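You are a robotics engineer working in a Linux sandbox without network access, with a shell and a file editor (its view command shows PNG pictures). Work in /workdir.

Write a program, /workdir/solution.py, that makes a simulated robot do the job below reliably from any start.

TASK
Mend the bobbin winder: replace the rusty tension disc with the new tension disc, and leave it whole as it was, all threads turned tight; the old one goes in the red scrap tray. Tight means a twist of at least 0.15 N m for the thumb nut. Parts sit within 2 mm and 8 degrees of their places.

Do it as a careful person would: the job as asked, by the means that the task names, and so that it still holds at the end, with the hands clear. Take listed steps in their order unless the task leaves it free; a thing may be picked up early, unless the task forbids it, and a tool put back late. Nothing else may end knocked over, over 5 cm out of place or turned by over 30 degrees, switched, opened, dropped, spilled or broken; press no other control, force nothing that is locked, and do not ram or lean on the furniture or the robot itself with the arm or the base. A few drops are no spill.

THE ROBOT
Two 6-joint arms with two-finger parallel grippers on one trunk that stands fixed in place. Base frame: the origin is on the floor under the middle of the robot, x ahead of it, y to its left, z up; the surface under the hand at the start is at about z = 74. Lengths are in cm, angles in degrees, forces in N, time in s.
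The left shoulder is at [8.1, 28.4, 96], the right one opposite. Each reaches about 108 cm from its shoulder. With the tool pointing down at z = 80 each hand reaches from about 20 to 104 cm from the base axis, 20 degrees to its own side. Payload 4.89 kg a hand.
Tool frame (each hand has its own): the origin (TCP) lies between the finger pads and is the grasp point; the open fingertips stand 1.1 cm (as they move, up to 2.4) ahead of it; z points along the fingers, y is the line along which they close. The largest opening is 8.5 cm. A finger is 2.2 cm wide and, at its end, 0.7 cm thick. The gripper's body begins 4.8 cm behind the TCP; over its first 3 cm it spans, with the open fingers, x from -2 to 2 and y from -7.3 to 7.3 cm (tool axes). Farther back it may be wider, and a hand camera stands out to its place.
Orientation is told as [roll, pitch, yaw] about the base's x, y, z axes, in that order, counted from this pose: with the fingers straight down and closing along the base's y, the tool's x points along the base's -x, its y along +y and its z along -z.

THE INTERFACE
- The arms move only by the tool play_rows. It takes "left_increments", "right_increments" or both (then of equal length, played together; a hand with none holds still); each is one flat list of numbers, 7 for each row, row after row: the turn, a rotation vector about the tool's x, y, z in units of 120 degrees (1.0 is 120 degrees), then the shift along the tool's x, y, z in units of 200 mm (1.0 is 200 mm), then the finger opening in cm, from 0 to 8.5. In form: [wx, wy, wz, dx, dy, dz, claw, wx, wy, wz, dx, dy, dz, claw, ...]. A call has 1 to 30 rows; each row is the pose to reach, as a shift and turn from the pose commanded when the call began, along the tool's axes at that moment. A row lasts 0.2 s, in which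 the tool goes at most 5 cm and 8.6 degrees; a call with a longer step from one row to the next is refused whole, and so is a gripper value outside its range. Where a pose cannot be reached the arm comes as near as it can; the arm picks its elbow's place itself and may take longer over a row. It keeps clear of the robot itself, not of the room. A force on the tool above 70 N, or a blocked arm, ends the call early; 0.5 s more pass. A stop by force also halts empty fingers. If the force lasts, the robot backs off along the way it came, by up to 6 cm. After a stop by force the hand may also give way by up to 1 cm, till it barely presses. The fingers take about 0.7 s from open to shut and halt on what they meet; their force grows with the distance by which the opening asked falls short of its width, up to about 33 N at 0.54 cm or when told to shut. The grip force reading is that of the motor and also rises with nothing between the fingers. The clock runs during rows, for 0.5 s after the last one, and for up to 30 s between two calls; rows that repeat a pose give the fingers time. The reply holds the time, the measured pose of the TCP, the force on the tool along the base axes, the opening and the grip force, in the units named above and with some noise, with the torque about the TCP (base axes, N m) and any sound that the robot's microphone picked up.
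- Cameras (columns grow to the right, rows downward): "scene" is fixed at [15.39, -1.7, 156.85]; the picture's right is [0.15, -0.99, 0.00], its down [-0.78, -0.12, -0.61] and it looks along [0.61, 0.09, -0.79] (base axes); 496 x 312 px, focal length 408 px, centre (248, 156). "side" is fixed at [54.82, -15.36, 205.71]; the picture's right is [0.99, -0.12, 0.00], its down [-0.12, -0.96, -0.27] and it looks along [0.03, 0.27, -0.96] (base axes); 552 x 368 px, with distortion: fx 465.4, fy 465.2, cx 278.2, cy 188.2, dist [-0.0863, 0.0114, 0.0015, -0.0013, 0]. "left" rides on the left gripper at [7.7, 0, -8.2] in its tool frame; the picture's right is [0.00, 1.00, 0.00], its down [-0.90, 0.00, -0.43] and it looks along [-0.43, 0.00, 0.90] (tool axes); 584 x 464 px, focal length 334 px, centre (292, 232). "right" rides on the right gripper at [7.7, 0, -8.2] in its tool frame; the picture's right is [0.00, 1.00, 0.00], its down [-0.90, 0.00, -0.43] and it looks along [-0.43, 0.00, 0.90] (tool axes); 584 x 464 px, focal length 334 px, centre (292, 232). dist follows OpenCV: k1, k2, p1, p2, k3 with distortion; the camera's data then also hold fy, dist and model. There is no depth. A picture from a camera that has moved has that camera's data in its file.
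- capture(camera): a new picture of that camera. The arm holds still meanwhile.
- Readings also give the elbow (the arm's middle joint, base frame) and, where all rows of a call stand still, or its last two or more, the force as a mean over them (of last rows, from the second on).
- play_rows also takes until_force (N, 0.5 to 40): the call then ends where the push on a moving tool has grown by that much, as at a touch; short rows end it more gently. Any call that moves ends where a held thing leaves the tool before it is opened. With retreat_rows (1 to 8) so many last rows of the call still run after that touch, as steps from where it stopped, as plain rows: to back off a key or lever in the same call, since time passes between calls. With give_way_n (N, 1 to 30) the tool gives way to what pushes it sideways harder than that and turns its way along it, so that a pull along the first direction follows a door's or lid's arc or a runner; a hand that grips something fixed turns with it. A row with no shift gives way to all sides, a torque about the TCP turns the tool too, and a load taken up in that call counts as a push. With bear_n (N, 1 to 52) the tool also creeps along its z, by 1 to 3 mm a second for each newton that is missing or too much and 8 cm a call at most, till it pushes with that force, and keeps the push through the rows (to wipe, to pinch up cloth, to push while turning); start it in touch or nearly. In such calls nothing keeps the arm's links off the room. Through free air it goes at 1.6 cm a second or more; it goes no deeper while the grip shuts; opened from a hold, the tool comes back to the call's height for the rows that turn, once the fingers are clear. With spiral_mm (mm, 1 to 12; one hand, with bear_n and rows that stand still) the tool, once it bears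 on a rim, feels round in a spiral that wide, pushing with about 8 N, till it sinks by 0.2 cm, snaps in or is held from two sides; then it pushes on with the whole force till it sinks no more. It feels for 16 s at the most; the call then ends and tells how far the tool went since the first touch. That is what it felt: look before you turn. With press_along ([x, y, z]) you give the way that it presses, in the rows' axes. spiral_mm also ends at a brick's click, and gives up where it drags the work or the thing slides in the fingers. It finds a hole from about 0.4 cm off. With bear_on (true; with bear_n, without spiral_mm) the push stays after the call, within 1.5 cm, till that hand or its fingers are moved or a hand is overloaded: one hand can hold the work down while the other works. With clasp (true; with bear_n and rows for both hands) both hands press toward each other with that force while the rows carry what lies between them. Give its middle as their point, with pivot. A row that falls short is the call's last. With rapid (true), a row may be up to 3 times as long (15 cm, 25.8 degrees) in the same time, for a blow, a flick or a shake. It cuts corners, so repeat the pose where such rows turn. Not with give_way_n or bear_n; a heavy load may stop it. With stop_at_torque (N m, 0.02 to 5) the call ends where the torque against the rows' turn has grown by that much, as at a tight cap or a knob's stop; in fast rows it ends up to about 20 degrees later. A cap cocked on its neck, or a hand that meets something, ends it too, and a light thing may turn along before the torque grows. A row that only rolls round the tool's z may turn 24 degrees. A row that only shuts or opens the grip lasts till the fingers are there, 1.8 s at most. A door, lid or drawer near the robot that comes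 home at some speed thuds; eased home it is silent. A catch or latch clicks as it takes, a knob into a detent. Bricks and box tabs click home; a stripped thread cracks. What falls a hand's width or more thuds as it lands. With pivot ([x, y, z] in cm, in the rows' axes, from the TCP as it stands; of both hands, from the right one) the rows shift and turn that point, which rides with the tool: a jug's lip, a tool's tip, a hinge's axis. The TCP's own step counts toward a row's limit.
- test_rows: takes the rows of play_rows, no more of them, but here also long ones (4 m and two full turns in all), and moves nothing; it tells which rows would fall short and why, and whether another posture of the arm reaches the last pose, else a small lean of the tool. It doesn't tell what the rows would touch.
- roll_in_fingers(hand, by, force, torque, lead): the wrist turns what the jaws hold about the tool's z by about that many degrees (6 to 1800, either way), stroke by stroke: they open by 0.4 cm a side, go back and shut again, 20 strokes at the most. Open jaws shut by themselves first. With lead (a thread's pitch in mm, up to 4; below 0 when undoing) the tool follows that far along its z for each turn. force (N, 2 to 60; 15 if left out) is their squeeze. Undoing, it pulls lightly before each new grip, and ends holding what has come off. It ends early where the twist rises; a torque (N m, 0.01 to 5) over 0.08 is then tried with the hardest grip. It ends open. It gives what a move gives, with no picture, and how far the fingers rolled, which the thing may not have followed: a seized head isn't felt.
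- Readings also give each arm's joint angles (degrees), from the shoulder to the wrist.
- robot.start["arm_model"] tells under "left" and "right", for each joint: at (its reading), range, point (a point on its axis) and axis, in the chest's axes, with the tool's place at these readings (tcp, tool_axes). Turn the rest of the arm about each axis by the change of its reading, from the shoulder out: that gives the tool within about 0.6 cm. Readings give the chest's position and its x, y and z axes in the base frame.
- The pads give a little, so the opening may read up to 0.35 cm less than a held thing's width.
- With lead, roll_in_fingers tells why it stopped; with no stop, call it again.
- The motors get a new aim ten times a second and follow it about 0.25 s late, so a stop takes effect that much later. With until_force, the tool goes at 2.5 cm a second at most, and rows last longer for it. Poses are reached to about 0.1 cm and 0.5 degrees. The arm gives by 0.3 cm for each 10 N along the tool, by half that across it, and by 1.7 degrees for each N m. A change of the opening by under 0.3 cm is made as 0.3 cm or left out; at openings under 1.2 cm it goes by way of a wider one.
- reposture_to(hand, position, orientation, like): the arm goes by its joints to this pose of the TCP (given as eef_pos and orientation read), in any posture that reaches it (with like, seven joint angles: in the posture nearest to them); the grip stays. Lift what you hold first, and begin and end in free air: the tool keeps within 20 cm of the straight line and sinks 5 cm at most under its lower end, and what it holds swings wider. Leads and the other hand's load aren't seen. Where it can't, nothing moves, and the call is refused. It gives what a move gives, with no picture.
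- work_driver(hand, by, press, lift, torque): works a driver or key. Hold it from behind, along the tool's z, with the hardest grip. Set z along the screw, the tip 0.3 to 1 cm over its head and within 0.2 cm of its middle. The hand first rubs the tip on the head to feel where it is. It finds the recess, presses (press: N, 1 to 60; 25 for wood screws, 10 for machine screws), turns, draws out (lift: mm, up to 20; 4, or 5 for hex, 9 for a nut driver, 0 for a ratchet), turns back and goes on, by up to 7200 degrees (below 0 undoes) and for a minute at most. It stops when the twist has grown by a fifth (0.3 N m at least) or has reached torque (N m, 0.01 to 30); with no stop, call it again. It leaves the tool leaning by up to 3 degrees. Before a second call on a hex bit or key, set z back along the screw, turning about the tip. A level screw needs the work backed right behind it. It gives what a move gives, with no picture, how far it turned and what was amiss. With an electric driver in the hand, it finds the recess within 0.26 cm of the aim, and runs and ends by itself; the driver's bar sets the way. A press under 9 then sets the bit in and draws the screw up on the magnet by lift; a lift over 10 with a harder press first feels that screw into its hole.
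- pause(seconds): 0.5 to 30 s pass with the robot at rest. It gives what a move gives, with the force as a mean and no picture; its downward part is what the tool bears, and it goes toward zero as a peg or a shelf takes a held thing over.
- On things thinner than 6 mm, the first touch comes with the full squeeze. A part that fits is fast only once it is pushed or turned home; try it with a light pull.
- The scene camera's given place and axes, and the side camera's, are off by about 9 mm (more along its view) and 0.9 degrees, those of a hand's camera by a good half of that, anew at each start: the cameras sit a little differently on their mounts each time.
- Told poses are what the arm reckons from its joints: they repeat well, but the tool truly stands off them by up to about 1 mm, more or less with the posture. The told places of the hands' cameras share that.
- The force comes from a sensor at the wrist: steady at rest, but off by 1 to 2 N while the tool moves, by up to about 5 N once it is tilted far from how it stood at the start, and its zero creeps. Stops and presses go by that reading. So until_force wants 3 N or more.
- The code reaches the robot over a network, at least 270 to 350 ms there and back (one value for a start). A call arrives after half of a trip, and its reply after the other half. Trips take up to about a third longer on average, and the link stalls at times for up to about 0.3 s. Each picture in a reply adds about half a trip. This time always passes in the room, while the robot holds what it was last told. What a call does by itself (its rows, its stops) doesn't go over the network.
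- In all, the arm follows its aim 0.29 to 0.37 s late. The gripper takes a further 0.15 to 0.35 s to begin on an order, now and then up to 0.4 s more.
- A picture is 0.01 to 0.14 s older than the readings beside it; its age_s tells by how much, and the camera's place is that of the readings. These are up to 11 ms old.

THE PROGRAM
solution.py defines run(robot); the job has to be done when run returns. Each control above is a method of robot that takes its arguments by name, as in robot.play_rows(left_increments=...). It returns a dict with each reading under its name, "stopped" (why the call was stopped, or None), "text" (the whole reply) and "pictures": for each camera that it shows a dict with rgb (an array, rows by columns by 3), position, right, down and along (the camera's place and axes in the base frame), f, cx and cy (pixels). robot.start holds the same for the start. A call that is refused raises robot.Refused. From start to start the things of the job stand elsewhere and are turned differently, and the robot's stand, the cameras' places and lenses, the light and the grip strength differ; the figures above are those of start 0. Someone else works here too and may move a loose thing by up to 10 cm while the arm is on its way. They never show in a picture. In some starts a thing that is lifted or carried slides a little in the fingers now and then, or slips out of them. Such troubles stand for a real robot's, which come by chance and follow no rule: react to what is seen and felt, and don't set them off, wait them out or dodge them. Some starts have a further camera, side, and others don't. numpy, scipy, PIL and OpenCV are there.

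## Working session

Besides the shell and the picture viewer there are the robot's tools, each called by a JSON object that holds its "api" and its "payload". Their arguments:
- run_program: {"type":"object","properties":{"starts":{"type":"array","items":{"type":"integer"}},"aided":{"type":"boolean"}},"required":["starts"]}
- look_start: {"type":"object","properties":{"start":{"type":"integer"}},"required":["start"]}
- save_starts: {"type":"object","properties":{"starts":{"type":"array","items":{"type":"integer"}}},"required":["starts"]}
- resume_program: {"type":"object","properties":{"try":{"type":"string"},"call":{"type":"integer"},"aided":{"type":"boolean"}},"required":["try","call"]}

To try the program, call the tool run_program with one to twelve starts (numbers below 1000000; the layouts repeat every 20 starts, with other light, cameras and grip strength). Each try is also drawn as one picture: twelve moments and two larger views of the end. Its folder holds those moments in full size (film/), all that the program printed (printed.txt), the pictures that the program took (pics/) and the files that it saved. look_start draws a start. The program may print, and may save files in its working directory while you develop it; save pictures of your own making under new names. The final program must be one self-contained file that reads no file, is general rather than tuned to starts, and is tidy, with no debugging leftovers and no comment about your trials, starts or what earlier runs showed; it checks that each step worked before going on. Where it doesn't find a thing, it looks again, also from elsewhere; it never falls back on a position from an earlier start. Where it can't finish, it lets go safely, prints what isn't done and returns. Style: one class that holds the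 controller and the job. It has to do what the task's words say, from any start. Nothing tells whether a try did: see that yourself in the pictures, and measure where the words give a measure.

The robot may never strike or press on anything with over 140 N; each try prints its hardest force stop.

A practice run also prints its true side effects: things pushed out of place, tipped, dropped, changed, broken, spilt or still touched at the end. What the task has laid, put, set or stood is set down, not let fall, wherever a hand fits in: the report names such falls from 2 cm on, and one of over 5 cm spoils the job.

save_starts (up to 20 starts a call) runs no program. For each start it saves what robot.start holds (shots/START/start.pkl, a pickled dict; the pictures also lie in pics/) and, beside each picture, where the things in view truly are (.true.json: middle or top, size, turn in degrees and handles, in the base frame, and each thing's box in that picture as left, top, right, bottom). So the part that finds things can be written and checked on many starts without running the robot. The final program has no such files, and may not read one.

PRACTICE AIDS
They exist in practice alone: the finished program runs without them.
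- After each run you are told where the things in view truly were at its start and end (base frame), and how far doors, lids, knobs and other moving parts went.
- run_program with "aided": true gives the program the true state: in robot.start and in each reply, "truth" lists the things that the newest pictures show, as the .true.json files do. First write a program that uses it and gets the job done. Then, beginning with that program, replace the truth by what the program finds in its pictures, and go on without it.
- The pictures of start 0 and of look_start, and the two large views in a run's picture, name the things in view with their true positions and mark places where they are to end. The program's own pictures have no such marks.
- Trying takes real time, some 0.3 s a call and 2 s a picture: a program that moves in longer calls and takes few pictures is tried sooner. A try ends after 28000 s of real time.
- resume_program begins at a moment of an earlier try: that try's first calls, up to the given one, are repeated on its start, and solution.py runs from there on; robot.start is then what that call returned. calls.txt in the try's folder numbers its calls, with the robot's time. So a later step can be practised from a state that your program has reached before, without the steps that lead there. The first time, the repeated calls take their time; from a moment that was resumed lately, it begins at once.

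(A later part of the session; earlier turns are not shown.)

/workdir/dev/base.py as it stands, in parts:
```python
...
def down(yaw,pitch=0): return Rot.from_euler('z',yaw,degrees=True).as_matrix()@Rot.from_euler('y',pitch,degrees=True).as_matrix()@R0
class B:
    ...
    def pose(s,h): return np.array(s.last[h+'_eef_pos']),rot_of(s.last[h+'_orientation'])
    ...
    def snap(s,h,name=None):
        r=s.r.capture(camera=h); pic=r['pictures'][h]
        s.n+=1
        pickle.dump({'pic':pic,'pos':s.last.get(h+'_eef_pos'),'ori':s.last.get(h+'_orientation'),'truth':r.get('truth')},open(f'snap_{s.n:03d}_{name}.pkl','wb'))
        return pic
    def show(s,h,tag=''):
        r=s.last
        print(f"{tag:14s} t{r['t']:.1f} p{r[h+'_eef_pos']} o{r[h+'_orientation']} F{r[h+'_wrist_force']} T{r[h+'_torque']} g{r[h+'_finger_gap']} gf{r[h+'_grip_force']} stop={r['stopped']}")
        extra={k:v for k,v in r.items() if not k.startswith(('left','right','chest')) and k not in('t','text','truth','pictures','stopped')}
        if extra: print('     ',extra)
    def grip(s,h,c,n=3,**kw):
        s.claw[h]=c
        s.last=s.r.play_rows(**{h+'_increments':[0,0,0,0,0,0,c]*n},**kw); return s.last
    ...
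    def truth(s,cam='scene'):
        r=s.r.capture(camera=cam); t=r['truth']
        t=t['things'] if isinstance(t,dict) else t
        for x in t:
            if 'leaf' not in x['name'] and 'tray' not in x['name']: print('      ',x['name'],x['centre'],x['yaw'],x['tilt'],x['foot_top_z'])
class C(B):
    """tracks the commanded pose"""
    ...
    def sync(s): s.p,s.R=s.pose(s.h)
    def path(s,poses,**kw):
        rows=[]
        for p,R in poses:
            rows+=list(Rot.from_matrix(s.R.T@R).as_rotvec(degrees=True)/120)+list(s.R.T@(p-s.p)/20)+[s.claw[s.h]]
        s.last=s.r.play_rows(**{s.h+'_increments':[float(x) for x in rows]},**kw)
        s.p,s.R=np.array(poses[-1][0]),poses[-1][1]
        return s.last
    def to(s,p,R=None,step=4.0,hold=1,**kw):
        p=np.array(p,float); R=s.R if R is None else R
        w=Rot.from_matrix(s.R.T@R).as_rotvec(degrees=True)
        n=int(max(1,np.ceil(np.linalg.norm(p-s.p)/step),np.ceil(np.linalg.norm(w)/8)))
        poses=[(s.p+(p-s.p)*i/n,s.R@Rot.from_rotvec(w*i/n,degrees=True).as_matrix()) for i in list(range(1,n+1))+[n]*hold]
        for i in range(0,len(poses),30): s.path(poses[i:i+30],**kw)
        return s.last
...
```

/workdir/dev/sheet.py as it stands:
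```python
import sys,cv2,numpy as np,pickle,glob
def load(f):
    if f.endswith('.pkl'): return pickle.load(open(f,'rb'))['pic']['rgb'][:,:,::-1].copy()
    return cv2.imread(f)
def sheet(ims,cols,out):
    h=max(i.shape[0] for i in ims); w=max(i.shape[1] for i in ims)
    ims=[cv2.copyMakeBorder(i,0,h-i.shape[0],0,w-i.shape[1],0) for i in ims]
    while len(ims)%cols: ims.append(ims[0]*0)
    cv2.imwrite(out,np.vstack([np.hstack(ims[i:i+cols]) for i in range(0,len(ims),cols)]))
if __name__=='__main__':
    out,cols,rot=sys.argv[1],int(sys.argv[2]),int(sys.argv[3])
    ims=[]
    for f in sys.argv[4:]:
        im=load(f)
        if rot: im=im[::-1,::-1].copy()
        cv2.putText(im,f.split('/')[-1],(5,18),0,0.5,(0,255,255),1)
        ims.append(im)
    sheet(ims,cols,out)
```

```bash
cd /workdir; head -36 runs/004_start0/printed.txt | cut -c1-90
```

```text
long             t2.7 tip mm [ 0.19 -0.4  -0.2 ] rot [ 0.    0.28 -0.1 ] F [-0.2, 0.3, 0.1
pause            t5.5 tip mm [ 0.21 -0.13  0.  ] rot [-0.07  0.21  0.  ] F [-0.4, 0.2, -0.
down5            t7.1 tip mm [-0.17 -0.17  0.4 ] rot [ 0.07 -0.07  0.  ] F [0.0, -0.2, -0.
pause            t9.9 tip mm [-0.17 -0.07  0.4 ] rot [ 0.07 -0.07  0.  ] F [-0.1, -0.4, -0
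up3              t11.4 tip mm [-0.17 -0.07 -0.2 ] rot [ 0.07 -0.07  0.  ] F [0.4, -0.3, -0
down3 slow       t14.9 tip mm [0.23 0.03 0.3 ] rot [ 0.07 -0.07  0.  ] F [0.0, -0.2, -0.2]
up3              t16.4 tip mm [0.13 0.03 0.  ] rot [ 0.07 -0.07  0.  ] F [-0.2, -0.3, -0.2
down3 slow       t20.0 tip mm [ 0.03 -0.17  0.1 ] rot [ 0.07 -0.07  0.  ] F [0.1, -0.4, -0
up1              t21.4 tip mm [ 0.43 -0.07  0.1 ] rot [ 0.07 -0.07  0.  ] F [-0.1, -0.5, -
down.25          t22.8 tip mm [0.23 0.03 0.3 ] rot [ 0.07 -0.07  0.  ] F [0.0, -0.5, -0.3]
down.25          t24.2 tip mm [ 0.13  0.13 -0.1 ] rot [ 0.07 -0.07  0.  ] F [0.1, -0.1, -0
down.25          t25.6 tip mm [ 0.13 -0.07  0.  ] rot [ 0.07 -0.07  0.  ] F [0.4, -0.4, -0
down.25          t27.1 tip mm [ 0.13  0.03 -0.2 ] rot [ 0.07 -0.07  0.  ] F [-0.2, 0.3, -0
x.05             t28.5 tip mm [0.33 0.03 0.  ] rot [ 0.07 -0.07  0.  ] F [-0.2, 0.0, -0.6]
x.05             t29.9 tip mm [-0.27  0.03  0.  ] rot [ 0.07 -0.07  0.  ] F [-0.2, -0.1, -
x.05             t31.3 tip mm [0.33 0.33 0.  ] rot [ 0.07 -0.07  0.  ] F [-0.3, -0.3, -0.1
x.05             t32.7 tip mm [-0.27  0.23  0.  ] rot [ 0.07 -0.07  0.  ] F [-0.3, -0.1, -
y.05             t34.1 tip mm [ 0.93 -0.07  0.  ] rot [ 0.07 -0.07  0.  ] F [-0.2, -0.6, -
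y.05             t35.5 tip mm [0.73 0.23 0.2 ] rot [ 0.07 -0.07  0.  ] F [-0.1, -0.6, -0.1
y.05             t36.9 tip mm [ 0.73 -0.27  0.1 ] rot [ 0.07 -0.07  0.  ] F [-0.1, -0.4, -
y.05             t38.3 tip mm [0.43 0.33 0.2 ] rot [ 0.07 -0.07  0.  ] F [-0.1, -0.5, 0.0]
off .5           t39.8 tip mm [ 0.48  0.02 -0.11] rot [ 0.07 -0.07  0.  ] F [-0.1, -0.1, -
back             t41.1 tip mm [0.53 0.03 0.3 ] rot [ 0.07 -0.07  0.  ] F [0.2, -0.9, -0.4]
off .5           t42.5 tip mm [ 0.33  0.02 -0.56] rot [ 0.07 -0.07  0.  ] F [0.1, -0.1, -0
back             t44.0 tip mm [0.53 0.13 0.3 ] rot [ 0.07 -0.07  0.  ] F [0.0, -0.6, -0.1]
off .5           t45.4 tip mm [ 0.22 -0.16  0.2 ] rot [ 0.07 -0.07  0.  ] F [-0.2, -0.5, -
back             t46.8 tip mm [0.63 0.23 0.1 ] rot [ 0.07 -0.07  0.  ] F [-0.2, -0.2, -0.6
yaw              t48.8 tip mm [0.75 0.43 0.  ] rot [ 0.07 -0.12  0.  ] F [0.0, -0.9, -0.5]
yaw back         t50.8 tip mm [0.73 0.43 0.  ] rot [ 0.07 -0.07  0.1 ] F [0.0, -0.2, -0.2]
up2              t52.2 tip mm [0.43 0.33 0.  ] rot [ 0.07 -0.07  0.1 ] F [0.0, -0.6, -0.8]
down2            t53.6 tip mm [ 0.63  0.23 -0.2 ] rot [ 0.07 -0.07  0.1 ] F [-0.3, -0.3, -
long             t55.6 tip mm [ 0.06  0.4  -0.4 ] rot [ 0.   -0.14  0.1 ] F [0.1, -0.1, -0
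pause            t58.5 tip mm [ 0.13  0.23 -0.4 ] rot [ 0.07 -0.07  0.1 ] F [0.0, -0.2, -0
down5            t60.2 tip mm [-0.17  0.13 -0.1 ] rot [ 0.07 -0.07  0.1 ] F [-0.4, -0.8, -
pause            t63.0 tip mm [-0.17  0.13 -0.1 ] rot [ 0.07 -0.07  0.1 ] F [-0.1, -1.0, 0
up3              t64.4 tip mm [ 0.63  0.13 -0.1 ] rot [ 0.07 -0.07  0.1 ] F [-0.2, -0.8, -
```

```bash
cd /workdir; cat > dev/t1.py <<'EOF'
import pickle,numpy as np,cv2
from scipy.optimize import least_squares
from scipy.spatial.transform import Rotation as Rot
def L(n):
    import glob
    return pickle.load(open(glob.glob(f'runs/002_start0/snap_{n:03d}*')[0],'rb'))['pic']
def bp(p,u,v,z):
    d=p['along']+p['right']*(u-p['cx'])/p['f']+p['down']*(v-p['cy'])/p['f']
    return p['position']+d*(z-p['position'][2])/d[2]
p=L(9); g=p['rgb'].astype(float).mean(2)
n,lab,st,cen=cv2.connectedComponentsWithStats((g<45).astype(np.uint8))
pts=[bp(p,*c,75.5) for s,c in zip(st,cen) if 150<c[1]<200 and s[4]>20]
pts=np.array(sorted(pts,key=lambda q:q[0])); print(pts.round(2), np.linalg.norm(np.diff(pts,axis=0),axis=1))
# side view of a peg, in centimetres on the vertical plane through it
p=L(13); im=p['rgb']
c=np.array([48.6,5.5,0])+9.0*np.array([.7071,.7071,0])
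e=np.array([.7071,.7071,0])
U,Zz=np.meshgrid(np.arange(-2,2,0.01),np.arange(77.5,73.5,-0.01))
def plane(p,c,U,Zz):
    X=c+U[...,None]*e+Zz[...,None]*np.array([0,0,1.])-p['position']
    u=X@p['right']/(X@p['along'])*p['f']+p['cx']; v=X@p['down']/(X@p['along'])*p['f']+p['cy']
    o=cv2.remap(p['rgb'][:,:,::-1],u.astype('f4'),v.astype('f4'),cv2.INTER_CUBIC)
    o=(255*(o/255.)**.6).astype('u1')
    for k in range(0,400,50): o[k,:10]=255; o[:10,k]=255
    return o
cv2.imwrite('v/a.png',np.hstack([plane(p,c,U,Zz),plane(L(12),np.array([48.6,5.5,0]),U,Zz),plane(L(8),np.array([73.4,11.2,0]),U,Zz+9)]))
EOF
python3 dev/t1.py
```

```text
[[47.79  5.09 75.5 ]
 [48.51  6.51 75.5 ]
 [50.58  6.56 75.5 ]
 [51.32  8.95 75.5 ]
 [54.7  12.34 75.5 ]
 [58.09 15.73 75.5 ]
 [61.43 19.08 75.5 ]
 [64.77 22.46 75.5 ]
 [68.21 25.87 75.5 ]
 [70.53 26.56 75.5 ]
 [71.62 29.29 75.5 ]] [1.59468331 2.07034064 2.50614871 4.7894503  4.7841317  4.73145243
 4.76111899 4.83459487 2.43013601 2.93650707]
```

View /workdir/v/a.png

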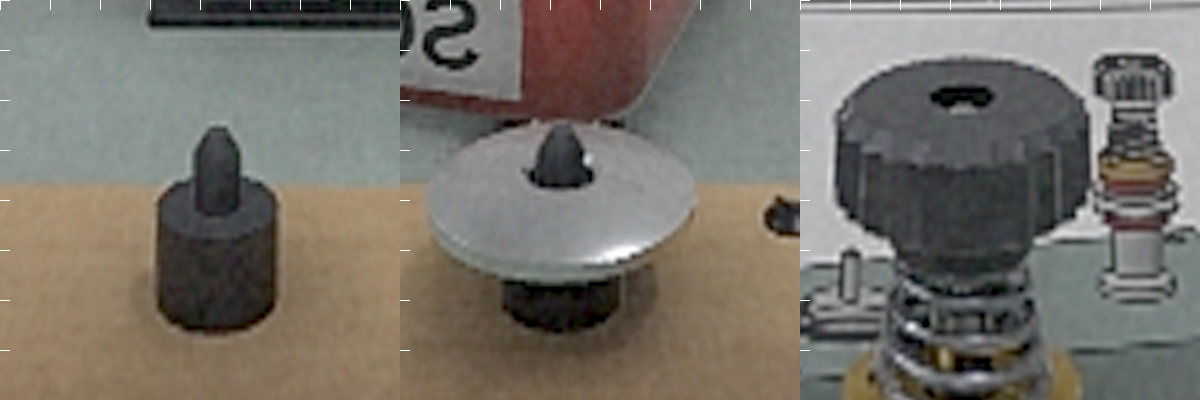

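```bash
cd /workdir; cat > dev/ba.py <<'EOF'
import pickle,numpy as np,cv2,glob,sys,time
from scipy.optimize import least_squares
from scipy.spatial.transform import Rotation as Rot
def axes(p): return np.c_[p['right'],p['down'],p['along']]
def fixed(p,x):
    A=axes(p); return p['position']+A@x[:3], A@Rot.from_rotvec(x[3:]).as_matrix()
def calib(pics,verbose=True):
    sift=cv2.SIFT_create(contrastThreshold=0.015,enable_precise_upscale=True); F=[]
    for p in pics:
        g=cv2.cvtColor(p['rgb'],cv2.COLOR_RGB2GRAY)
        k,d=sift.detectAndCompute(g,None); F.append((np.array([q.pt for q in k]),d))
    M=[]
    for i in range(len(pics)):
        for j in range(i):
            if np.linalg.norm(pics[i]['position']-pics[j]['position'])<2: continue
            m=cv2.BFMatcher().knnMatch(F[i][1],F[j][1],k=2)
            for a,b in m:
                if a.distance<0.7*b.distance:
                    u,v=F[i][0][a.queryIdx],F[j][0][a.trainIdx]
                    if np.linalg.norm(u-v)>3: M.append((i,j,*u,*v))
    M=np.array(M); I,J=M[:,0].astype(int),M[:,1].astype(int); p=pics[0]
    def res(x,off=0.5):
        P,A=zip(*[fixed(q,x) for q in pics]); P=np.array(P); A=np.array(A)
        ra=np.einsum('nij,nj->ni',A[I],np.c_[(M[:,2:4]+off-[p['cx'],p['cy']])/p['f'],np.ones(len(M))])
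        rb=np.einsum('nij,nj->ni',A[J],np.c_[(M[:,4:6]+off-[p['cx'],p['cy']])/p['f'],np.ones(len(M))])
        t=P[I]-P[J]; na=np.cross(t,ra); nb=np.cross(t,rb)
        e=np.sum(na*rb,1)
        ga=np.einsum('nij,ni->nj',A[J],na)[:,:2]; gb=np.einsum('nij,ni->nj',A[I],nb)[:,:2]
        return e/np.sqrt((ga**2).sum(1)+(gb**2).sum(1))*p['f']
    x=np.zeros(6)
    for s in (3,1,0.4):
        x=least_squares(lambda x:np.r_[res(x),x[:3]/0.5*0.3,x[3:]/0.01*0.3],x,loss='cauchy',f_scale=s,x_scale=[1,1,1,.02,.02,.02]).x
    r=res(x)
    if verbose: print(len(M),(abs(r)<1).sum(),np.median(abs(r)),x[:3].round(3),np.degrees(x[3:]).round(3))
    return x
def bp(p,x,u,v,z):
    P,A=fixed(p,x); d=A@[(u+.5-p['cx'])/p['f'],(v+.5-p['cy'])/p['f'],1]
    return P+d*(z-P[2])/d[2]
if __name__=='__main__':
    pics=[pickle.load(open(f,'rb'))['pic'] for f in sorted(glob.glob('runs/002_start0/snap*'))]
    t=time.time(); x=calib(pics); print(time.time()-t)
    calib(pics[::2]); calib(pics[1::2])
    p=pics[8]; g=p['rgb'].astype(float).mean(2)
    n,lab,st,cen=cv2.connectedComponentsWithStats((g<55).astype(np.uint8))
    pts=[bp(p,x,*c,75.3) for s,c in zip(st,cen) if 150<c[1]<200 and s[4]>150]
    pts=np.array(sorted(pts,key=lambda q:q[0])); print(pts.round(2), np.linalg.norm(np.diff(pts,axis=0),axis=1))
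EOF
python3 dev/ba.py
```

```text
1740 781 2.2001159349132293 [0.527 0.162 0.346] [-0.437 -0.011  0.049]
0.8142125606536865
432 183 4.446075543326051 [0.552 0.214 0.32 ] [-0.408 -0.019  0.059]
275 100 10.451251431588553 [0.569 0.204 0.302] [-0.325 -0.143  0.104]
[[49.12  6.59 75.3 ]
 [52.09  8.99 75.3 ]
 [55.47 12.36 75.3 ]
 [58.87 15.75 75.3 ]
 [62.24 19.16 75.3 ]
 [65.64 22.54 75.3 ]
 [69.03 25.93 75.3 ]
 [72.42 29.33 75.3 ]] [3.81530578 4.777314   4.79727457 4.79425897 4.79194532 4.80329555
 4.79071589]
```

```bash
cd /workdir; cat dev/base.py > solution.py; cat >> solution.py <<'EOF'
Z=np.array([0,0,1.])
def run(robot):
    h='left'; b=C(robot,h); b.claw[h]=0; R=down(-45)
    post=np.array([73.42,11.22,0]); peg=[np.array([48.62,5.47,0])+k*4.8*np.array([.7071,.7071,0]) for k in range(8)]
    def fine(P):
        b.to(P+0.4*Z,R); b.sync(); b.to(P,R,step=0.3); 
    def put(xy,tip_seat,tip_clear,w,name):
        b.to(np.r_[b.p[:2],91],step=1.0); b.to(xy+91*Z,R); b.to(xy+(tip_clear+3.4)*Z); fine(xy+(tip_clear+2.4)*Z); b.show(h,name+' over'); b.snap(h,name+'_over')
        n=int((tip_clear-tip_seat+.25)/0.15)+1
        b.to(xy+(tip_seat+2.4-.25)*Z,step=max(.15,(tip_clear-tip_seat+.25)/28),until_force=4); b.show(h,name+' down'); print('   tip',round(b.pose(h)[0][2]-2.4,2),'want',tip_seat); b.sync()
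        b.snap(h,name+'_down')
        b.grip(h,w+1.0); b.to(b.p+1.5*Z,step=.5); b.to(np.r_[b.p[:2],max(b.p[2],81)]); b.truth(h)
    def take(xy,tip,w,name):
        b.claw[h]=w+1.0
        b.to(np.r_[b.p[:2],91]); b.to(xy+91*Z,R); b.to(xy+(tip+3.4)*Z,step=2); fine(xy+(tip+2.4)*Z); b.show(h,name+' at'); b.snap(h,name+'_at')
        b.grip(h,0); b.show(h,name+' grip')
        b.to(b.p+1.5*Z,step=.3); b.show(h,name+' lift')
    b.to(np.r_[b.p[:2],91],step=1.0); b.to(post+91*Z,down(45)); b.to(post+91*Z,R)
    b.truth(h)
    put(peg[7],76.4,77.5,2.5,'nut')
    take(post,83.12,1.9,'spring'); put(peg[6],75.82,77.0,1.9,'spring')
    take(post,82.4,2.3,'brass'); put(peg[5],75.5,76.8,2.3,'brass')
    take(post,82.3,2.0,'felt'); put(peg[4],75.8,77.0,2.0,'felt')
    take(post,81.98,2.6,'disc'); put(peg[3],75.78,77.0,2.6,'disc')
    take(post,81.4,2.6,'rusty'); put(np.array([54,-3.3,0]),74.3,76,2.6,'rusty')
    take(peg[0],75.5,2.6,'new'); put(post,81.4,85.6,2.6,'new')
    take(peg[3],75.78,2.6,'disc2'); put(post,81.98,86,2.6,'disc2')
    take(peg[4],75.8,2.0,'felt2'); put(post,82.3,86,2.0,'felt2')
    take(peg[5],75.5,2.3,'brass2'); put(post,82.4,85.6,2.3,'brass2')
    take(peg[6],75.82,1.9,'spring2'); put(post,83.12,86,1.9,'spring2')
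EOF
```

```text
(no output)
```

{"api": "resume_program", "payload": {"try": "003_start0", "call": 38, "aided": true}}

```text
start 0: the program ran to its end; ended at 667 s after 217 calls; force stops 4, the hardest at 311 N; side effects: none; picture: runs/005_start0/film.png
truly, at the start (base frame, cm): tension disc middle [48.6, 5.5, 75.9], turned -135.0 degrees; tension disc middle [73.4, 11.2, 82.0], turned -135.0 degrees; brass washer middle [73.4, 11.2, 82.8], turned -135.0 degrees; tension spring middle [73.4, 11.2, 83.7], turned -135.0 degrees; thumb nut middle [73.4, 11.2, 85.1], turned -135.0 degrees; rusty tension disc middle [73.4, 11.2, 81.7], turned -135.0 degrees; red scrap tray top [54.0, -3.3, 74.4], turned -29.0 degrees; winder leaflet middle [78.3, -7.7, 87.3], turned -134.0 degrees; scrap tray middle [54.0, -3.3, 75.2], turned -119.0 degrees
truly, at the end (base frame, cm): 
130.0 180 [81.6, 81.9]
       felt washer [73.3, 11.2, 82.1] -134.0 0 [81.9, 82.3]
       thumb nut [72.4, 29.2, 76.4] -135.0 0 [75.7, 77.1]
brass2 at      t603.4 p[65.58, 22.48, 77.92] o[0.0, 0.0, -44.9] F[-0.1, -0.5, 0.7] T[0.06, -0.01, 0.02] g3.36 gf0.0 stop=None
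      {'stops so far': '4, the hardest at 311 N'}
brass2 grip    t605.9 p[65.58, 22.48, 77.93] o[0.0, 0.0, -44.9] F[-0.3, -0.4, 0.7] T[0.06, -0.05, 0.02] g2.28 gf32.9 stop=None
      {'stops so far': '4, the hardest at 311 N'}
brass2 lift    t608.1 p[65.57, 22.47, 79.43] o[0.0, 0.0, -44.9] F[-0.5, -0.4, -0.9] T[0.05, -0.06, -0.01] g2.28 gf32.9 stop=None
      {'stops so far': '4, the hardest at 311 N'}
brass2 over    t618.1 p[73.41, 11.22, 88.0] o[0.0, -0.1, -44.9] F[0.4, -0.3, -0.1] T[0.05, 0.06, 0.0] g2.28 gf32.9 stop=None
      {'stops so far': '4, the hardest at 311 N'}
brass2 down    t624.5 p[73.44, 11.28, 84.54] o[0.0, -0.1, -44.9] F[0.0, -0.6, 0.1] T[0.08, 0.0, 0.01] g2.28 gf32.6 stop=None
      {'stops so far': '4, the hardest at 311 N'}
   tip 82.14 want 82.4
       tension disc [73.4, 11.2, 81.7] -130.0 180 [81.6, 81.9]
       felt washer [73.3, 11.2, 82.1] -134.0 0 [81.9, 82.3]
       brass washer [73.4, 11.2, 82.5] -135.0 0 [82.3, 82.7]
       thumb nut [72.4, 29.2, 76.4] -135.0 0 [75.7, 77.1]
spring2 at     t639.7 p[69.01, 25.83, 78.24] o[0.2, 0.1, -45.0] F[-0.5, -0.4, 0.0] T[0.05, -0.06, 0.03] g2.88 gf0.1 stop=None
      {'stops so far': '4, the hardest at 311 N'}
spring2 grip   t642.2 p[69.01, 25.83, 78.24] o[0.2, 0.1, -45.0] F[-0.7, -0.3, 0.0] T[0.04, -0.09, 0.03] g1.79 gf32.2 stop=None
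      {'stops so far': '4, the hardest at 311 N'}
spring2 lift   t644.4 p[68.96, 25.84, 79.74] o[0.2, 0.1, -45.0] F[0.0, -0.2, -0.8] T[0.02, 0.0, -0.02] g1.79 gf33.1 stop=None
      {'stops so far': '4, the hardest at 311 N'}
spring2 over   t654.5 p[73.4, 11.3, 88.43] o[0.0, -0.4, -45.0] F[0.0, -0.2, -0.3] T[0.02, 0.01, 0.01] g1.79 gf33.1 stop=None
      {'stops so far': '4, the hardest at 311 N'}
spring2 down   t660.4 p[73.43, 11.29, 85.22] o[0.0, -0.4, -45.0] F[-0.3, -0.2, -0.2] T[0.03, -0.04, 0.03] g1.79 gf32.7 stop=None
      {'stops so far': '4, the hardest at 311 N'}
   tip 82.82 want 83.12
       tension disc [73.4, 11.2, 81.7] -130.0 180 [81.6, 81.9]
       felt washer [73.3, 11.2, 82.1] -134.0 0 [81.9, 82.3]
       brass washer [73.4, 11.2, 82.5] -134.0 0 [82.3, 82.7]
       tension spring [73.4, 11.2, 83.4] -135.0 0 [82.7, 84.1]
       thumb nut [72.4, 29.2, 76.4] -135.0 0 [75.7, 77.1]
```

```bash
cd /workdir; grep -v "stops so far" runs/005_start0/printed.txt | grep -v "^      {" | sed 's/ T\[[^]]*\]//; s/stop=None//' | cut -c1-170 | awk '/^       /{ if ($0 in seen) next; seen[$0]=1 } {print}' | head -80
```

```text
       tension disc [48.6, 5.5, 75.9] -135.0 180 [75.7, 76.0]
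       tension disc [73.4, 11.2, 82.0] -135.0 0 [81.9, 82.2]
       brass washer [73.4, 11.2, 82.8] -135.0 0 [82.6, 83.0]
       tension spring [73.4, 11.2, 83.7] -135.0 0 [83.0, 84.4]
       thumb nut [73.4, 11.2, 88.7] -134.0 0 [87.9, 89.4]
       rusty tension disc [73.4, 11.2, 81.7] -135.0 180 [81.6, 81.9]
nut over       t302.0 p[72.44, 29.28, 79.93] o[-0.2, -0.3, -45.0] F[0.0, -0.3, 0.1] g2.48 gf32.5 
nut down       t305.5 p[72.43, 29.3, 78.75] o[-0.1, -0.2, -45.0] F[-0.5, -0.6, 2.4] g2.48 gf32.8 
   tip 76.35 want 76.4
       thumb nut [72.4, 29.2, 76.4] -135.0 0 [75.7, 77.1]
       plastic bobbin [114.9, 34.3, 74.4] -143.0 0 [74.0, 74.9]
spring at      t320.2 p[73.44, 11.22, 85.46] o[0.0, -0.1, -45.0] F[-0.6, -0.4, -0.3] g2.88 gf0.0 
spring grip    t322.7 p[73.43, 11.22, 85.46] o[0.0, -0.1, -45.0] F[-0.9, -0.6, -0.2] g1.84 gf32.7 
spring lift    t324.9 p[73.41, 11.2, 86.97] o[0.0, -0.1, -45.0] F[0.1, -0.2, -1.1] g1.84 gf32.7 
spring over    t333.8 p[69.02, 25.86, 79.45] o[0.0, -0.1, -45.0] F[-0.1, -1.1, -0.7] g1.84 gf33.1 
spring down    t337.4 p[69.05, 25.82, 78.18] o[0.0, -0.1, -45.0] F[-0.5, -0.5, 0.1] g1.84 gf32.9 stop=stopped in row 11 (left hand): the force on the tool changed by as m
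   tip 75.78 want 75.82
       tension spring [69.0, 25.8, 76.4] -135.0 0 [75.7, 77.1]
brass at       t352.3 p[73.42, 11.16, 84.79] o[0.0, -0.1, -45.0] F[-0.2, -0.4, -0.4] g3.31 gf0.0 
brass grip     t354.8 p[73.44, 11.19, 84.79] o[0.0, -0.1, -45.0] F[0.7, 0.8, 0.0] g2.28 gf33.3 
brass lift     t357.0 p[73.42, 11.22, 86.32] o[0.0, -0.1, -45.0] F[-0.3, -0.3, -0.9] g2.28 gf32.6 
brass over     t366.0 p[65.56, 22.42, 79.21] o[0.0, -0.1, -45.0] F[-0.1, -0.5, -0.4] g2.28 gf33.1 
brass down     t369.8 p[65.57, 22.4, 77.92] o[0.0, -0.1, -45.0] F[-0.6, -0.4, 0.0] g2.28 gf32.8 stop=stopped in row 12 (left hand): the force on the tool changed by as mu
   tip 75.52 want 75.5
       brass washer [65.5, 22.4, 75.9] -135.0 0 [75.7, 76.1]
felt at        t384.6 p[73.5, 11.22, 84.71] o[0.0, -0.1, -45.0] F[-0.5, -0.8, 0.2] g2.99 gf0.0 
felt grip      t387.3 p[73.5, 11.21, 84.71] o[0.0, -0.1, -45.0] F[-0.3, -0.8, 0.2] g2.0 gf33.1 
felt lift      t389.6 p[73.46, 11.22, 86.19] o[0.0, -0.1, -45.0] F[-0.9, -1.1, -0.6] g2.0 gf33.1 
felt over      t398.6 p[62.18, 19.07, 79.43] o[0.0, -0.1, -45.0] F[-0.4, -0.1, 0.0] g2.0 gf32.9 
felt down      t402.3 p[62.18, 19.07, 78.22] o[0.0, -0.1, -45.0] F[-0.1, -1.0, -0.2] g2.0 gf33.8 stop=stopped in row 11 (left hand): the force on the tool changed by as m
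   tip 75.82 want 75.8
       felt washer [62.1, 19.1, 75.9] -135.0 0 [75.7, 76.1]
disc at        t417.1 p[73.36, 11.23, 84.4] o[0.0, -0.1, -45.0] F[-0.1, -0.3, -0.3] g3.56 gf0.1 
disc grip      t420.1 p[73.43, 11.29, 84.65] o[0.1, -0.1, -45.0] F[-0.1, 0.6, 5.0] g0.55 gf32.8 
disc lift      t422.3 p[73.43, 11.29, 84.65] o[0.0, 0.0, -45.0] F[4.7, -0.1, -24.3] g0.55 gf33.1 
disc over      t440.4 p[59.19, 15.59, 78.82] o[0.3, -0.5, -44.9] F[3.0, -1.8, 6.1] g0.0 gf26.8 
disc down      t442.4 p[59.09, 15.59, 78.8] o[0.3, -0.6, -44.9] F[0.1, -0.3, -0.1] g0.0 gf26.6 stop=stopped in row 3 (left hand): the force on the tool changed by as much
   tip 76.4 want 75.78
rusty at       t457.6 p[73.38, 11.28, 83.77] o[-0.2, 0.0, -44.8] F[-0.6, -0.8, 0.1] g3.61 gf0.1 
rusty grip     t460.3 p[73.38, 11.27, 83.78] o[-0.2, 0.0, -44.9] F[-0.5, -1.1, 0.1] g2.6 gf33.2 
rusty lift     t462.5 p[73.4, 11.26, 85.28] o[-0.2, 0.0, -44.9] F[-0.2, -0.8, -1.2] g2.6 gf32.5 
rusty over     t472.5 p[54.01, -3.32, 78.4] o[0.0, -0.1, -44.9] F[-0.3, -0.1, 0.0] g2.6 gf33.1 
rusty down     t476.9 p[54.03, -3.33, 76.8] o[0.1, -0.1, -44.9] F[0.4, -0.2, 0.1] g2.6 gf32.9 stop=stopped in row 15 (left hand): the force on the tool changed by as much
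   tip 74.4 want 74.3
new at         t492.5 p[48.58, 5.47, 77.88] o[0.0, -0.1, -44.9] F[-0.4, -0.5, 0.4] g3.61 gf0.2 
new grip       t495.0 p[48.58, 5.47, 77.88] o[0.0, -0.1, -44.9] F[-0.5, -0.6, 0.4] g2.6 gf32.6 
new lift       t497.2 p[48.63, 5.48, 79.37] o[0.0, -0.1, -44.9] F[-0.2, -0.4, -0.8] g2.6 gf32.7 
new over       t507.8 p[73.43, 11.25, 88.07] o[0.0, -0.1, -44.9] F[-0.3, -0.7, -0.7] g2.6 gf32.7 
new down       t514.9 p[73.43, 11.25, 83.79] o[0.0, -0.1, -44.9] F[-0.6, -0.9, -0.3] g2.6 gf32.7 stop=stopped in row 29 (left hand): the force on the tool changed by as m
   tip 81.39 want 81.4
       tension disc [73.4, 11.2, 81.8] -135.0 180 [81.6, 81.9]
disc2 at       t530.4 p[58.81, 15.69, 78.21] o[0.0, -0.1, -44.9] F[0.1, -1.0, 0.3] g3.61 gf0.0 
disc2 grip     t533.0 p[58.81, 15.7, 78.2] o[0.1, -0.1, -44.9] F[0.1, -1.0, 0.3] g0.48 gf32.7 
disc2 lift     t535.3 p[58.81, 15.7, 78.2] o[0.0, -0.1, -44.9] F[10.3, -4.4, -36.5] g0.48 gf32.9 
disc2 over     t548.4 p[71.51, 11.46, 84.8] o[-2.7, 4.9, -45.3] F[-44.5, 6.5, -50.8] g0.0 gf26.5 
disc2 down     t550.4 p[71.52, 11.33, 84.81] o[-3.0, 5.2, -45.4] F[-2.2, -0.7, -3.5] g0.0 gf26.2 stop=stopped in row 4 (left hand): the force on the tool changed by as mu
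   tip 82.41 want 81.98
       tension disc [73.4, 11.2, 81.8] -130.0 180 [81.6, 81.9]
felt2 at       t565.8 p[62.25, 19.08, 78.26] o[0.1, -0.3, -44.9] F[-0.4, -0.6, 0.0] g2.99 gf0.1 
felt2 grip     t568.5 p[62.26, 19.08, 78.29] o[0.1, -0.3, -44.9] F[-0.2, -0.5, 0.8] g2.0 gf32.9 
felt2 lift     t570.7 p[62.2, 19.06, 79.73] o[0.1, -0.3, -44.9] F[-0.7, -0.9, -0.7] g2.0 gf33.3 
felt2 over     t580.8 p[73.45, 11.19, 88.47] o[0.0, 0.4, -44.9] F[-0.1, -1.0, 0.1] g2.0 gf32.8 
felt2 down     t587.9 p[73.51, 11.2, 84.52] o[0.0, 0.2, -44.9] F[1.1, -3.7, 1.2] g2.0 gf32.7 
   tip 82.12 want 82.3
       tension disc [73.4, 11.2, 81.7] -130.0 180 [81.6, 81.9]
       felt washer [73.3, 11.2, 82.1] -134.0 0 [81.9, 82.3]
brass2 at      t603.4 p[65.58, 22.48, 77.92] o[0.0, 0.0, -44.9] F[-0.1, -0.5, 0.7] g3.36 gf0.0 
brass2 grip    t605.9 p[65.58, 22.48, 77.93] o[0.0, 0.0, -44.9] F[-0.3, -0.4, 0.7] g2.28 gf32.9 
brass2 lift    t608.1 p[65.57, 22.47, 79.43] o[0.0, 0.0, -44.9] F[-0.5, -0.4, -0.9] g2.28 gf32.9 
brass2 over    t618.1 p[73.41, 11.22, 88.0] o[0.0, -0.1, -44.9] F[0.4, -0.3, -0.1] g2.28 gf32.9 
brass2 down    t624.5 p[73.44, 11.28, 84.54] o[0.0, -0.1, -44.9] F[0.0, -0.6, 0.1] g2.28 gf32.6 
   tip 82.14 want 82.4
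       brass washer [73.4, 11.2, 82.5] -135.0 0 [82.3, 82.7]
spring2 at     t639.7 p[69.01, 25.83, 78.24] o[0.2, 0.1, -45.0] F[-0.5, -0.4, 0.0] g2.88 gf0.1 
spring2 grip   t642.2 p[69.01, 25.83, 78.24] o[0.2, 0.1, -45.0] F[-0.7, -0.3, 0.0] g1.79 gf32.2 
spring2 lift   t644.4 p[68.96, 25.84, 79.74] o[0.2, 0.1, -45.0] F[0.0, -0.2, -0.8] g1.79 gf33.1 
spring2 over   t654.5 p[73.4, 11.3, 88.43] o[0.0, -0.4, -45.0] F[0.0, -0.2, -0.3] g1.79 gf33.1 
spring2 down   t660.4 p[73.43, 11.29, 85.22] o[0.0, -0.4, -45.0] F[-0.3, -0.2, -0.2] g1.79 gf32.7 
   tip 82.82 want 83.12
       brass washer [73.4, 11.2, 82.5] -134.0 0 [82.3, 82.7]
```

```bash
cd /workdir; cat >> dev/sheet.py <<'EOF'
def crop(f,x,y,w,h,k,g=0.6):
    im=load(f)[::-1,::-1]
    im=cv2.resize(im[y:y+h,x:x+w],None,fx=k,fy=k,interpolation=cv2.INTER_CUBIC)
    im=np.clip((im/255.)**g*255,0,255).astype(np.uint8)
    cv2.putText(im,f.split('/')[-1].replace('snap_','').replace('.pkl',''),(3,14),0,0.45,(0,255,255),1)
    return im
EOF
python3 -c "
import sys,glob; sys.path.insert(0,'dev')
from sheet import *
fs=sorted(glob.glob('runs/005_start0/snap*'))
keep=['nut_over','spring_at','spring_over','brass_at','brass_over','felt_at','felt_over','disc_at','rusty_at','rusty_over','rusty_down','new_at','new_over','felt2_over','spring2_over']
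fs=[f for f in fs if f.split('/')[-1][9:-4] in keep]
sheet([crop(f,235,130,130,130,2.7) for f in fs],5,'v/a.png')
"
```

```text
(no output)
```

View /workdir/v/a.png

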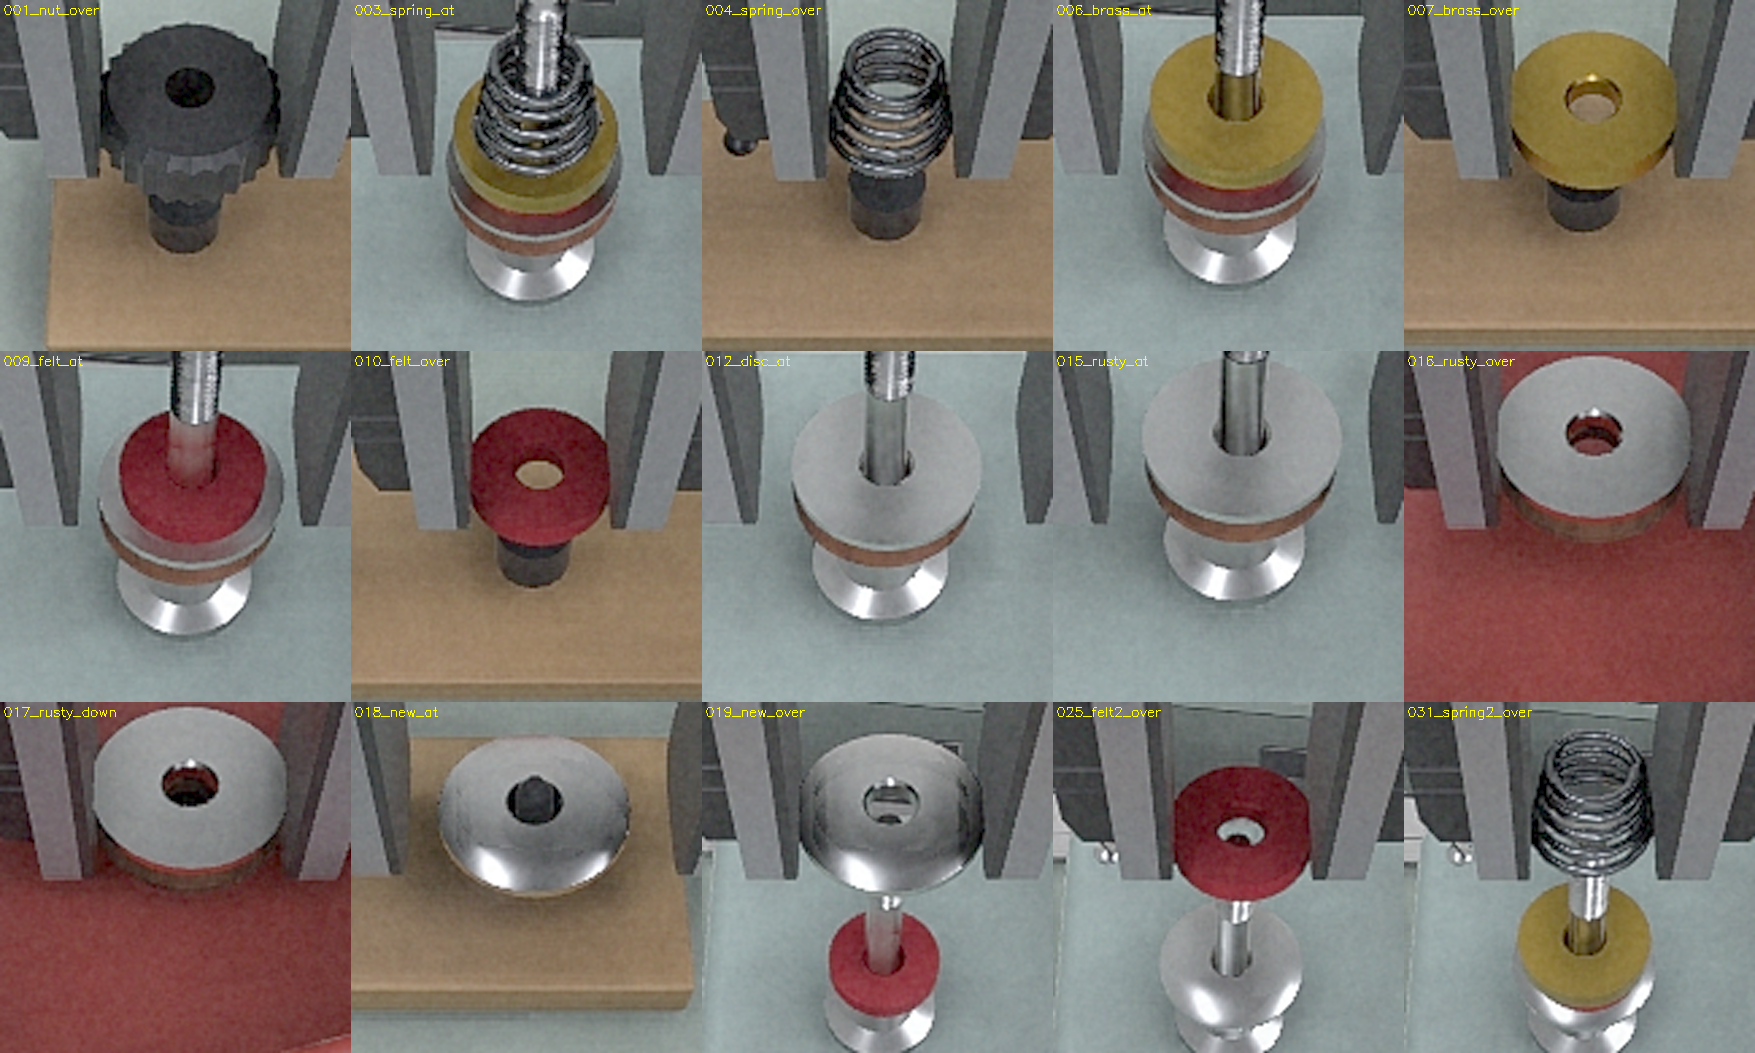

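```bash
cd /workdir; grep -E " (41[0-9]|42[01])\.[0-9] s" runs/005_start0/calls.txt; cat dev/base.py > solution.py; cat >> solution.py <<'EOF'
Z=np.array([0,0,1.])
def run(robot):
    h='left'; b=C(robot,h); b.claw[h]=3.6; R=down(-45)
    post=np.array([73.43,11.23,0])
    def fine(P):
        b.to(P+0.5*Z,R); b.sync(); b.to(P,R,step=0.3); 
    for tip in [81.6,81.7,81.75,81.8,81.85,81.9,81.95,82.0,82.05]:
        b.grip(h,3.1)
        fine(post+(tip+2.4)*Z); b.show(h,f'{tip} at')
        b.grip(h,2.0); b.show(h,' grip')
        if b.last[h+'_finger_gap']>2.3:
            z=b.p.copy()
            b.to(b.p+1.0*Z,step=.3); b.show(h,' lift'); b.truth(h)
            b.to(z,step=.2)
        b.grip(h,3.1)
EOF
```

```text
115 410.3 s play_rows
116 412.3 s play_rows
117 414.1 s play_rows
118 415.5 s play_rows
119 417.1 s play_rows
120 417.5 s capture
121 420.1 s play_rows
```

{"api": "resume_program", "payload": {"try": "005_start0", "call": 119, "aided": true}}

```text
start 0: the program ran to its end; ended at 532 s after 66 calls; force stops 3, the hardest at 88 N; side effects: none; picture: runs/006_start0/film.png
truly, at the start (base frame, cm): tension disc middle [48.6, 5.5, 75.9], turned -135.0 degrees; tension disc middle [73.4, 11.2, 82.0], turned -135.0 degrees; brass washer middle [73.4, 11.2, 82.8], turned -135.0 degrees; tension spring middle [73.4, 11.2, 83.7], turned -135.0 degrees; thumb nut middle [73.4, 11.2, 85.1], turned -135.0 degrees; rusty tension disc middle [73.4, 11.2, 81.7], turned -135.0 degrees; red scrap tray top [54.0, -3.3, 74.4], turned -29.0 degrees; winder leaflet middle [78.3, -7.7, 87.3], turned -134.0 degrees; scrap tray middle [54.0, -3.3, 75.2], turned -119.0 degrees
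truly, at the end (base frame, cm): tension disc middle [48.6, 5.5, 75.9], turned -135.0 degrees; tension disc middle [73.4, 11.2, 82.0], turned -141.0 degrees; felt washer middle [73.4, 11.2, 82.4], turned -150.0 degrees; brass washer middle [65.6, 22.4, 75.9], turned -135.0 degrees; tension spring middle [69.0, 25.8, 76.4], turned -135.0 degrees; thumb nut middle [72.4, 29.2, 76.4], turned -135.0 degrees; rusty tension disc middle [73.4, 11.2, 81.7], turned -136.0 degrees; red scrap tray top [54.0, -3.3, 74.4], turned -29.0 degrees; winder leaflet middle [78.3, -7.7, 87.3], turned -134.0 degrees; scrap tray middle [54.0, -3.3, 75.2], turned -119.0 degrees
g2.6 gf31.2 stop=None
      {'stops so far': '3, the hardest at 88 N'}
 lift          t493.8 p[73.44, 11.25, 85.34] o[0.0, 0.2, -45.0] F[0.2, -0.8, -0.7] T[0.12, 0.03, -0.02] g2.6 gf30.7 stop=None
      {'stops so far': '3, the hardest at 88 N'}
       tension disc [48.6, 5.5, 75.9] -135.0 180 [75.7, 76.0]
       tension disc [73.4, 11.2, 83.0] -135.0 1 [82.8, 83.2]
       felt washer [73.4, 11.2, 83.4] -133.0 1 [83.1, 83.6]
       thumb nut [72.4, 29.2, 76.4] -135.0 0 [75.7, 77.1]
       rusty tension disc [73.4, 11.2, 82.7] -135.0 180 [82.6, 82.9]
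81.95 at       t503.2 p[73.48, 11.24, 84.37] o[0.0, 0.2, -45.0] F[0.0, -0.8, -0.1] T[0.12, 0.0, 0.01] g3.08 gf0.1 stop=None
      {'stops so far': '3, the hardest at 88 N'}
 grip          t505.4 p[73.41, 11.2, 84.33] o[0.2, -0.1, -45.0] F[0.4, -0.5, 0.1] T[0.09, 0.01, -0.01] g2.6 gf18.3 stop=stopped in row 3 (left hand): the held thing left the tool; the commanded pose is now the measured one
      {'stops so far': '3, the hardest at 88 N', 'stopped in row 3 (left hand)': 'the held thing left the tool; the commanded pose is now the measured one'}
 lift          t507.4 p[73.41, 11.25, 85.36] o[0.2, -0.1, -45.0] F[-0.2, -0.5, -0.6] T[0.06, -0.05, -0.01] g2.0 gf8.0 stop=None
      {'stops so far': '3, the hardest at 88 N'}
       tension disc [48.6, 5.5, 75.9] -135.0 180 [75.7, 76.0]
       tension disc [73.4, 11.2, 82.0] -136.0 0 [81.9, 82.2]
       felt washer [73.3, 11.2, 83.2] -134.0 1 [82.9, 83.4]
       thumb nut [72.4, 29.2, 76.4] -135.0 0 [75.7, 77.1]
       rusty tension disc [73.4, 11.2, 81.7] -136.0 180 [81.6, 81.9]
82.0 at        t517.2 p[73.38, 11.2, 84.39] o[0.2, 0.0, -45.0] F[-0.7, -0.5, -0.1] T[0.07, -0.1, 0.01] g3.15 gf0.1 stop=None
      {'stops so far': '3, the hardest at 88 N'}
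 grip          t519.7 p[73.38, 11.13, 84.57] o[0.0, 0.0, -45.0] F[-3.3, -2.3, 3.8] T[0.07, 0.01, -0.01] g2.16 gf4.7 stop=stopped in row 3 (left hand): the held thing left the tool; the commanded pose is now the measured one
      {'stops so far': '3, the hardest at 88 N', 'stopped in row 3 (left hand)': 'the held thing left the tool; the commanded pose is now the measured one'}
82.05 at       t526.7 p[73.47, 11.23, 84.39] o[-0.1, 0.0, -45.0] F[-0.7, -0.6, -0.3] T[0.08, -0.11, 0.0] g3.08 gf0.1 stop=None
      {'stops so far': '3, the hardest at 88 N'}
 grip          t529.8 p[73.58, 11.26, 84.59] o[0.4, -0.1, -44.9] F[3.6, 2.0, 2.1] T[0.17, -0.2, 0.0] g2.12 gf31.1 stop=None
      {'stops so far': '3, the hardest at 88 N'}
```

```bash
cd /workdir; cat > dev/pr.sh <<'EOF'
d=${1:-$(ls -d runs/* | tail -1)}
grep -v "stops so far" $d/printed.txt | grep -v "^      {" | sed 's/ T\[[^]]*\]//; s/stop=None//' | cut -c1-150
EOF
sh dev/pr.sh | grep -v -E "nut|felt|brass|spring|48\.6"
```

```text
81.6 at        t420.4 p[73.47, 11.21, 83.97] o[0.0, 0.1, -45.0] F[-0.5, -0.4, -0.4] g3.08 gf0.1 
 grip          t422.8 p[73.48, 11.24, 84.07] o[0.0, 0.1, -45.0] F[0.1, 0.2, 0.8] g2.6 gf31.5 
 lift          t424.8 p[73.45, 11.21, 85.02] o[0.0, 0.1, -45.0] F[-0.1, -0.4, -1.2] g2.6 gf31.6 
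       tension disc [73.4, 11.2, 83.1] -135.0 0 [82.9, 83.2]
       rusty tension disc [73.4, 11.2, 81.8] -135.0 180 [81.6, 81.9]
81.7 at        t434.1 p[73.43, 11.22, 84.08] o[0.0, 0.1, -45.0] F[-0.6, -0.4, -0.4] g3.08 gf0.1 
 grip          t437.1 p[73.44, 11.22, 84.08] o[0.0, 0.1, -45.0] F[-0.6, -0.3, -0.2] g2.6 gf31.8 
 lift          t439.1 p[73.47, 11.22, 85.09] o[0.0, 0.1, -45.0] F[0.1, -0.8, -1.4] g2.6 gf31.9 
       tension disc [73.4, 11.2, 83.1] -135.0 0 [82.9, 83.2]
       rusty tension disc [73.4, 11.2, 82.8] -135.0 180 [82.6, 82.9]
81.75 at       t448.4 p[73.37, 11.2, 84.17] o[0.0, 0.2, -45.0] F[-0.2, -0.4, -0.5] g3.08 gf0.0 
 grip          t450.6 p[73.39, 11.22, 84.19] o[0.0, 0.1, -45.0] F[0.0, -0.2, -0.7] g2.6 gf31.2 
 lift          t452.6 p[73.4, 11.24, 85.15] o[0.0, 0.1, -45.0] F[-0.4, -0.3, -0.5] g2.6 gf31.9 
       tension disc [73.4, 11.2, 83.0] -135.0 0 [82.9, 83.2]
       rusty tension disc [73.4, 11.2, 81.7] -135.0 180 [81.6, 81.9]
81.8 at        t462.0 p[73.4, 11.25, 84.24] o[0.0, 0.2, -45.0] F[-0.4, -0.4, -0.1] g3.08 gf0.1 
 grip          t464.4 p[73.4, 11.25, 84.24] o[0.0, 0.2, -45.0] F[-0.4, -0.6, -0.1] g2.6 gf31.7 
 lift          t466.4 p[73.41, 11.22, 85.22] o[0.0, 0.2, -45.0] F[-1.1, 0.0, -1.0] g2.6 gf31.6 
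       tension disc [73.4, 11.2, 83.0] -135.0 0 [82.9, 83.2]
       rusty tension disc [73.4, 11.2, 81.8] -135.0 180 [81.6, 81.9]
81.85 at       t475.8 p[73.41, 11.22, 84.29] o[0.1, -0.6, -45.0] F[-0.4, -0.8, -0.9] g3.08 gf0.0 
 grip          t478.5 p[73.41, 11.22, 84.29] o[0.1, -0.5, -45.0] F[-0.3, -0.8, -1.0] g2.6 gf31.9 
 lift          t480.5 p[73.4, 11.25, 85.24] o[0.1, -0.5, -45.0] F[-0.2, -0.9, -0.6] g2.6 gf31.6 
       tension disc [73.4, 11.2, 83.0] -135.0 0 [82.9, 83.2]
       rusty tension disc [73.4, 11.2, 81.8] -135.0 180 [81.6, 81.9]
81.9 at        t489.8 p[73.43, 11.25, 84.34] o[0.0, 0.1, -45.0] F[0.1, -0.6, -0.6] g3.08 gf0.1 
 grip          t491.8 p[73.44, 11.25, 84.35] o[0.0, 0.1, -45.0] F[0.2, -0.8, -0.3] g2.6 gf31.2 
 lift          t493.8 p[73.44, 11.25, 85.34] o[0.0, 0.2, -45.0] F[0.2, -0.8, -0.7] g2.6 gf30.7 
       tension disc [73.4, 11.2, 83.0] -135.0 1 [82.8, 83.2]
       rusty tension disc [73.4, 11.2, 82.7] -135.0 180 [82.6, 82.9]
81.95 at       t503.2 p[73.48, 11.24, 84.37] o[0.0, 0.2, -45.0] F[0.0, -0.8, -0.1] g3.08 gf0.1 
 grip          t505.4 p[73.41, 11.2, 84.33] o[0.2, -0.1, -45.0] F[0.4, -0.5, 0.1] g2.6 gf18.3 stop=stopped in row 3 (left hand): the held thing left t
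 lift          t507.4 p[73.41, 11.25, 85.36] o[0.2, -0.1, -45.0] F[-0.2, -0.5, -0.6] g2.0 gf8.0 
       tension disc [73.4, 11.2, 82.0] -136.0 0 [81.9, 82.2]
       rusty tension disc [73.4, 11.2, 81.7] -136.0 180 [81.6, 81.9]
82.0 at        t517.2 p[73.38, 11.2, 84.39] o[0.2, 0.0, -45.0] F[-0.7, -0.5, -0.1] g3.15 gf0.1 
 grip          t519.7 p[73.38, 11.13, 84.57] o[0.0, 0.0, -45.0] F[-3.3, -2.3, 3.8] g2.16 gf4.7 stop=stopped in row 3 (left hand): the held thing left 
82.05 at       t526.7 p[73.47, 11.23, 84.39] o[-0.1, 0.0, -45.0] F[-0.7, -0.6, -0.3] g3.08 gf0.1 
 grip          t529.8 p[73.58, 11.26, 84.59] o[0.4, -0.1, -44.9] F[3.6, 2.0, 2.1] g2.12 gf31.1 
```

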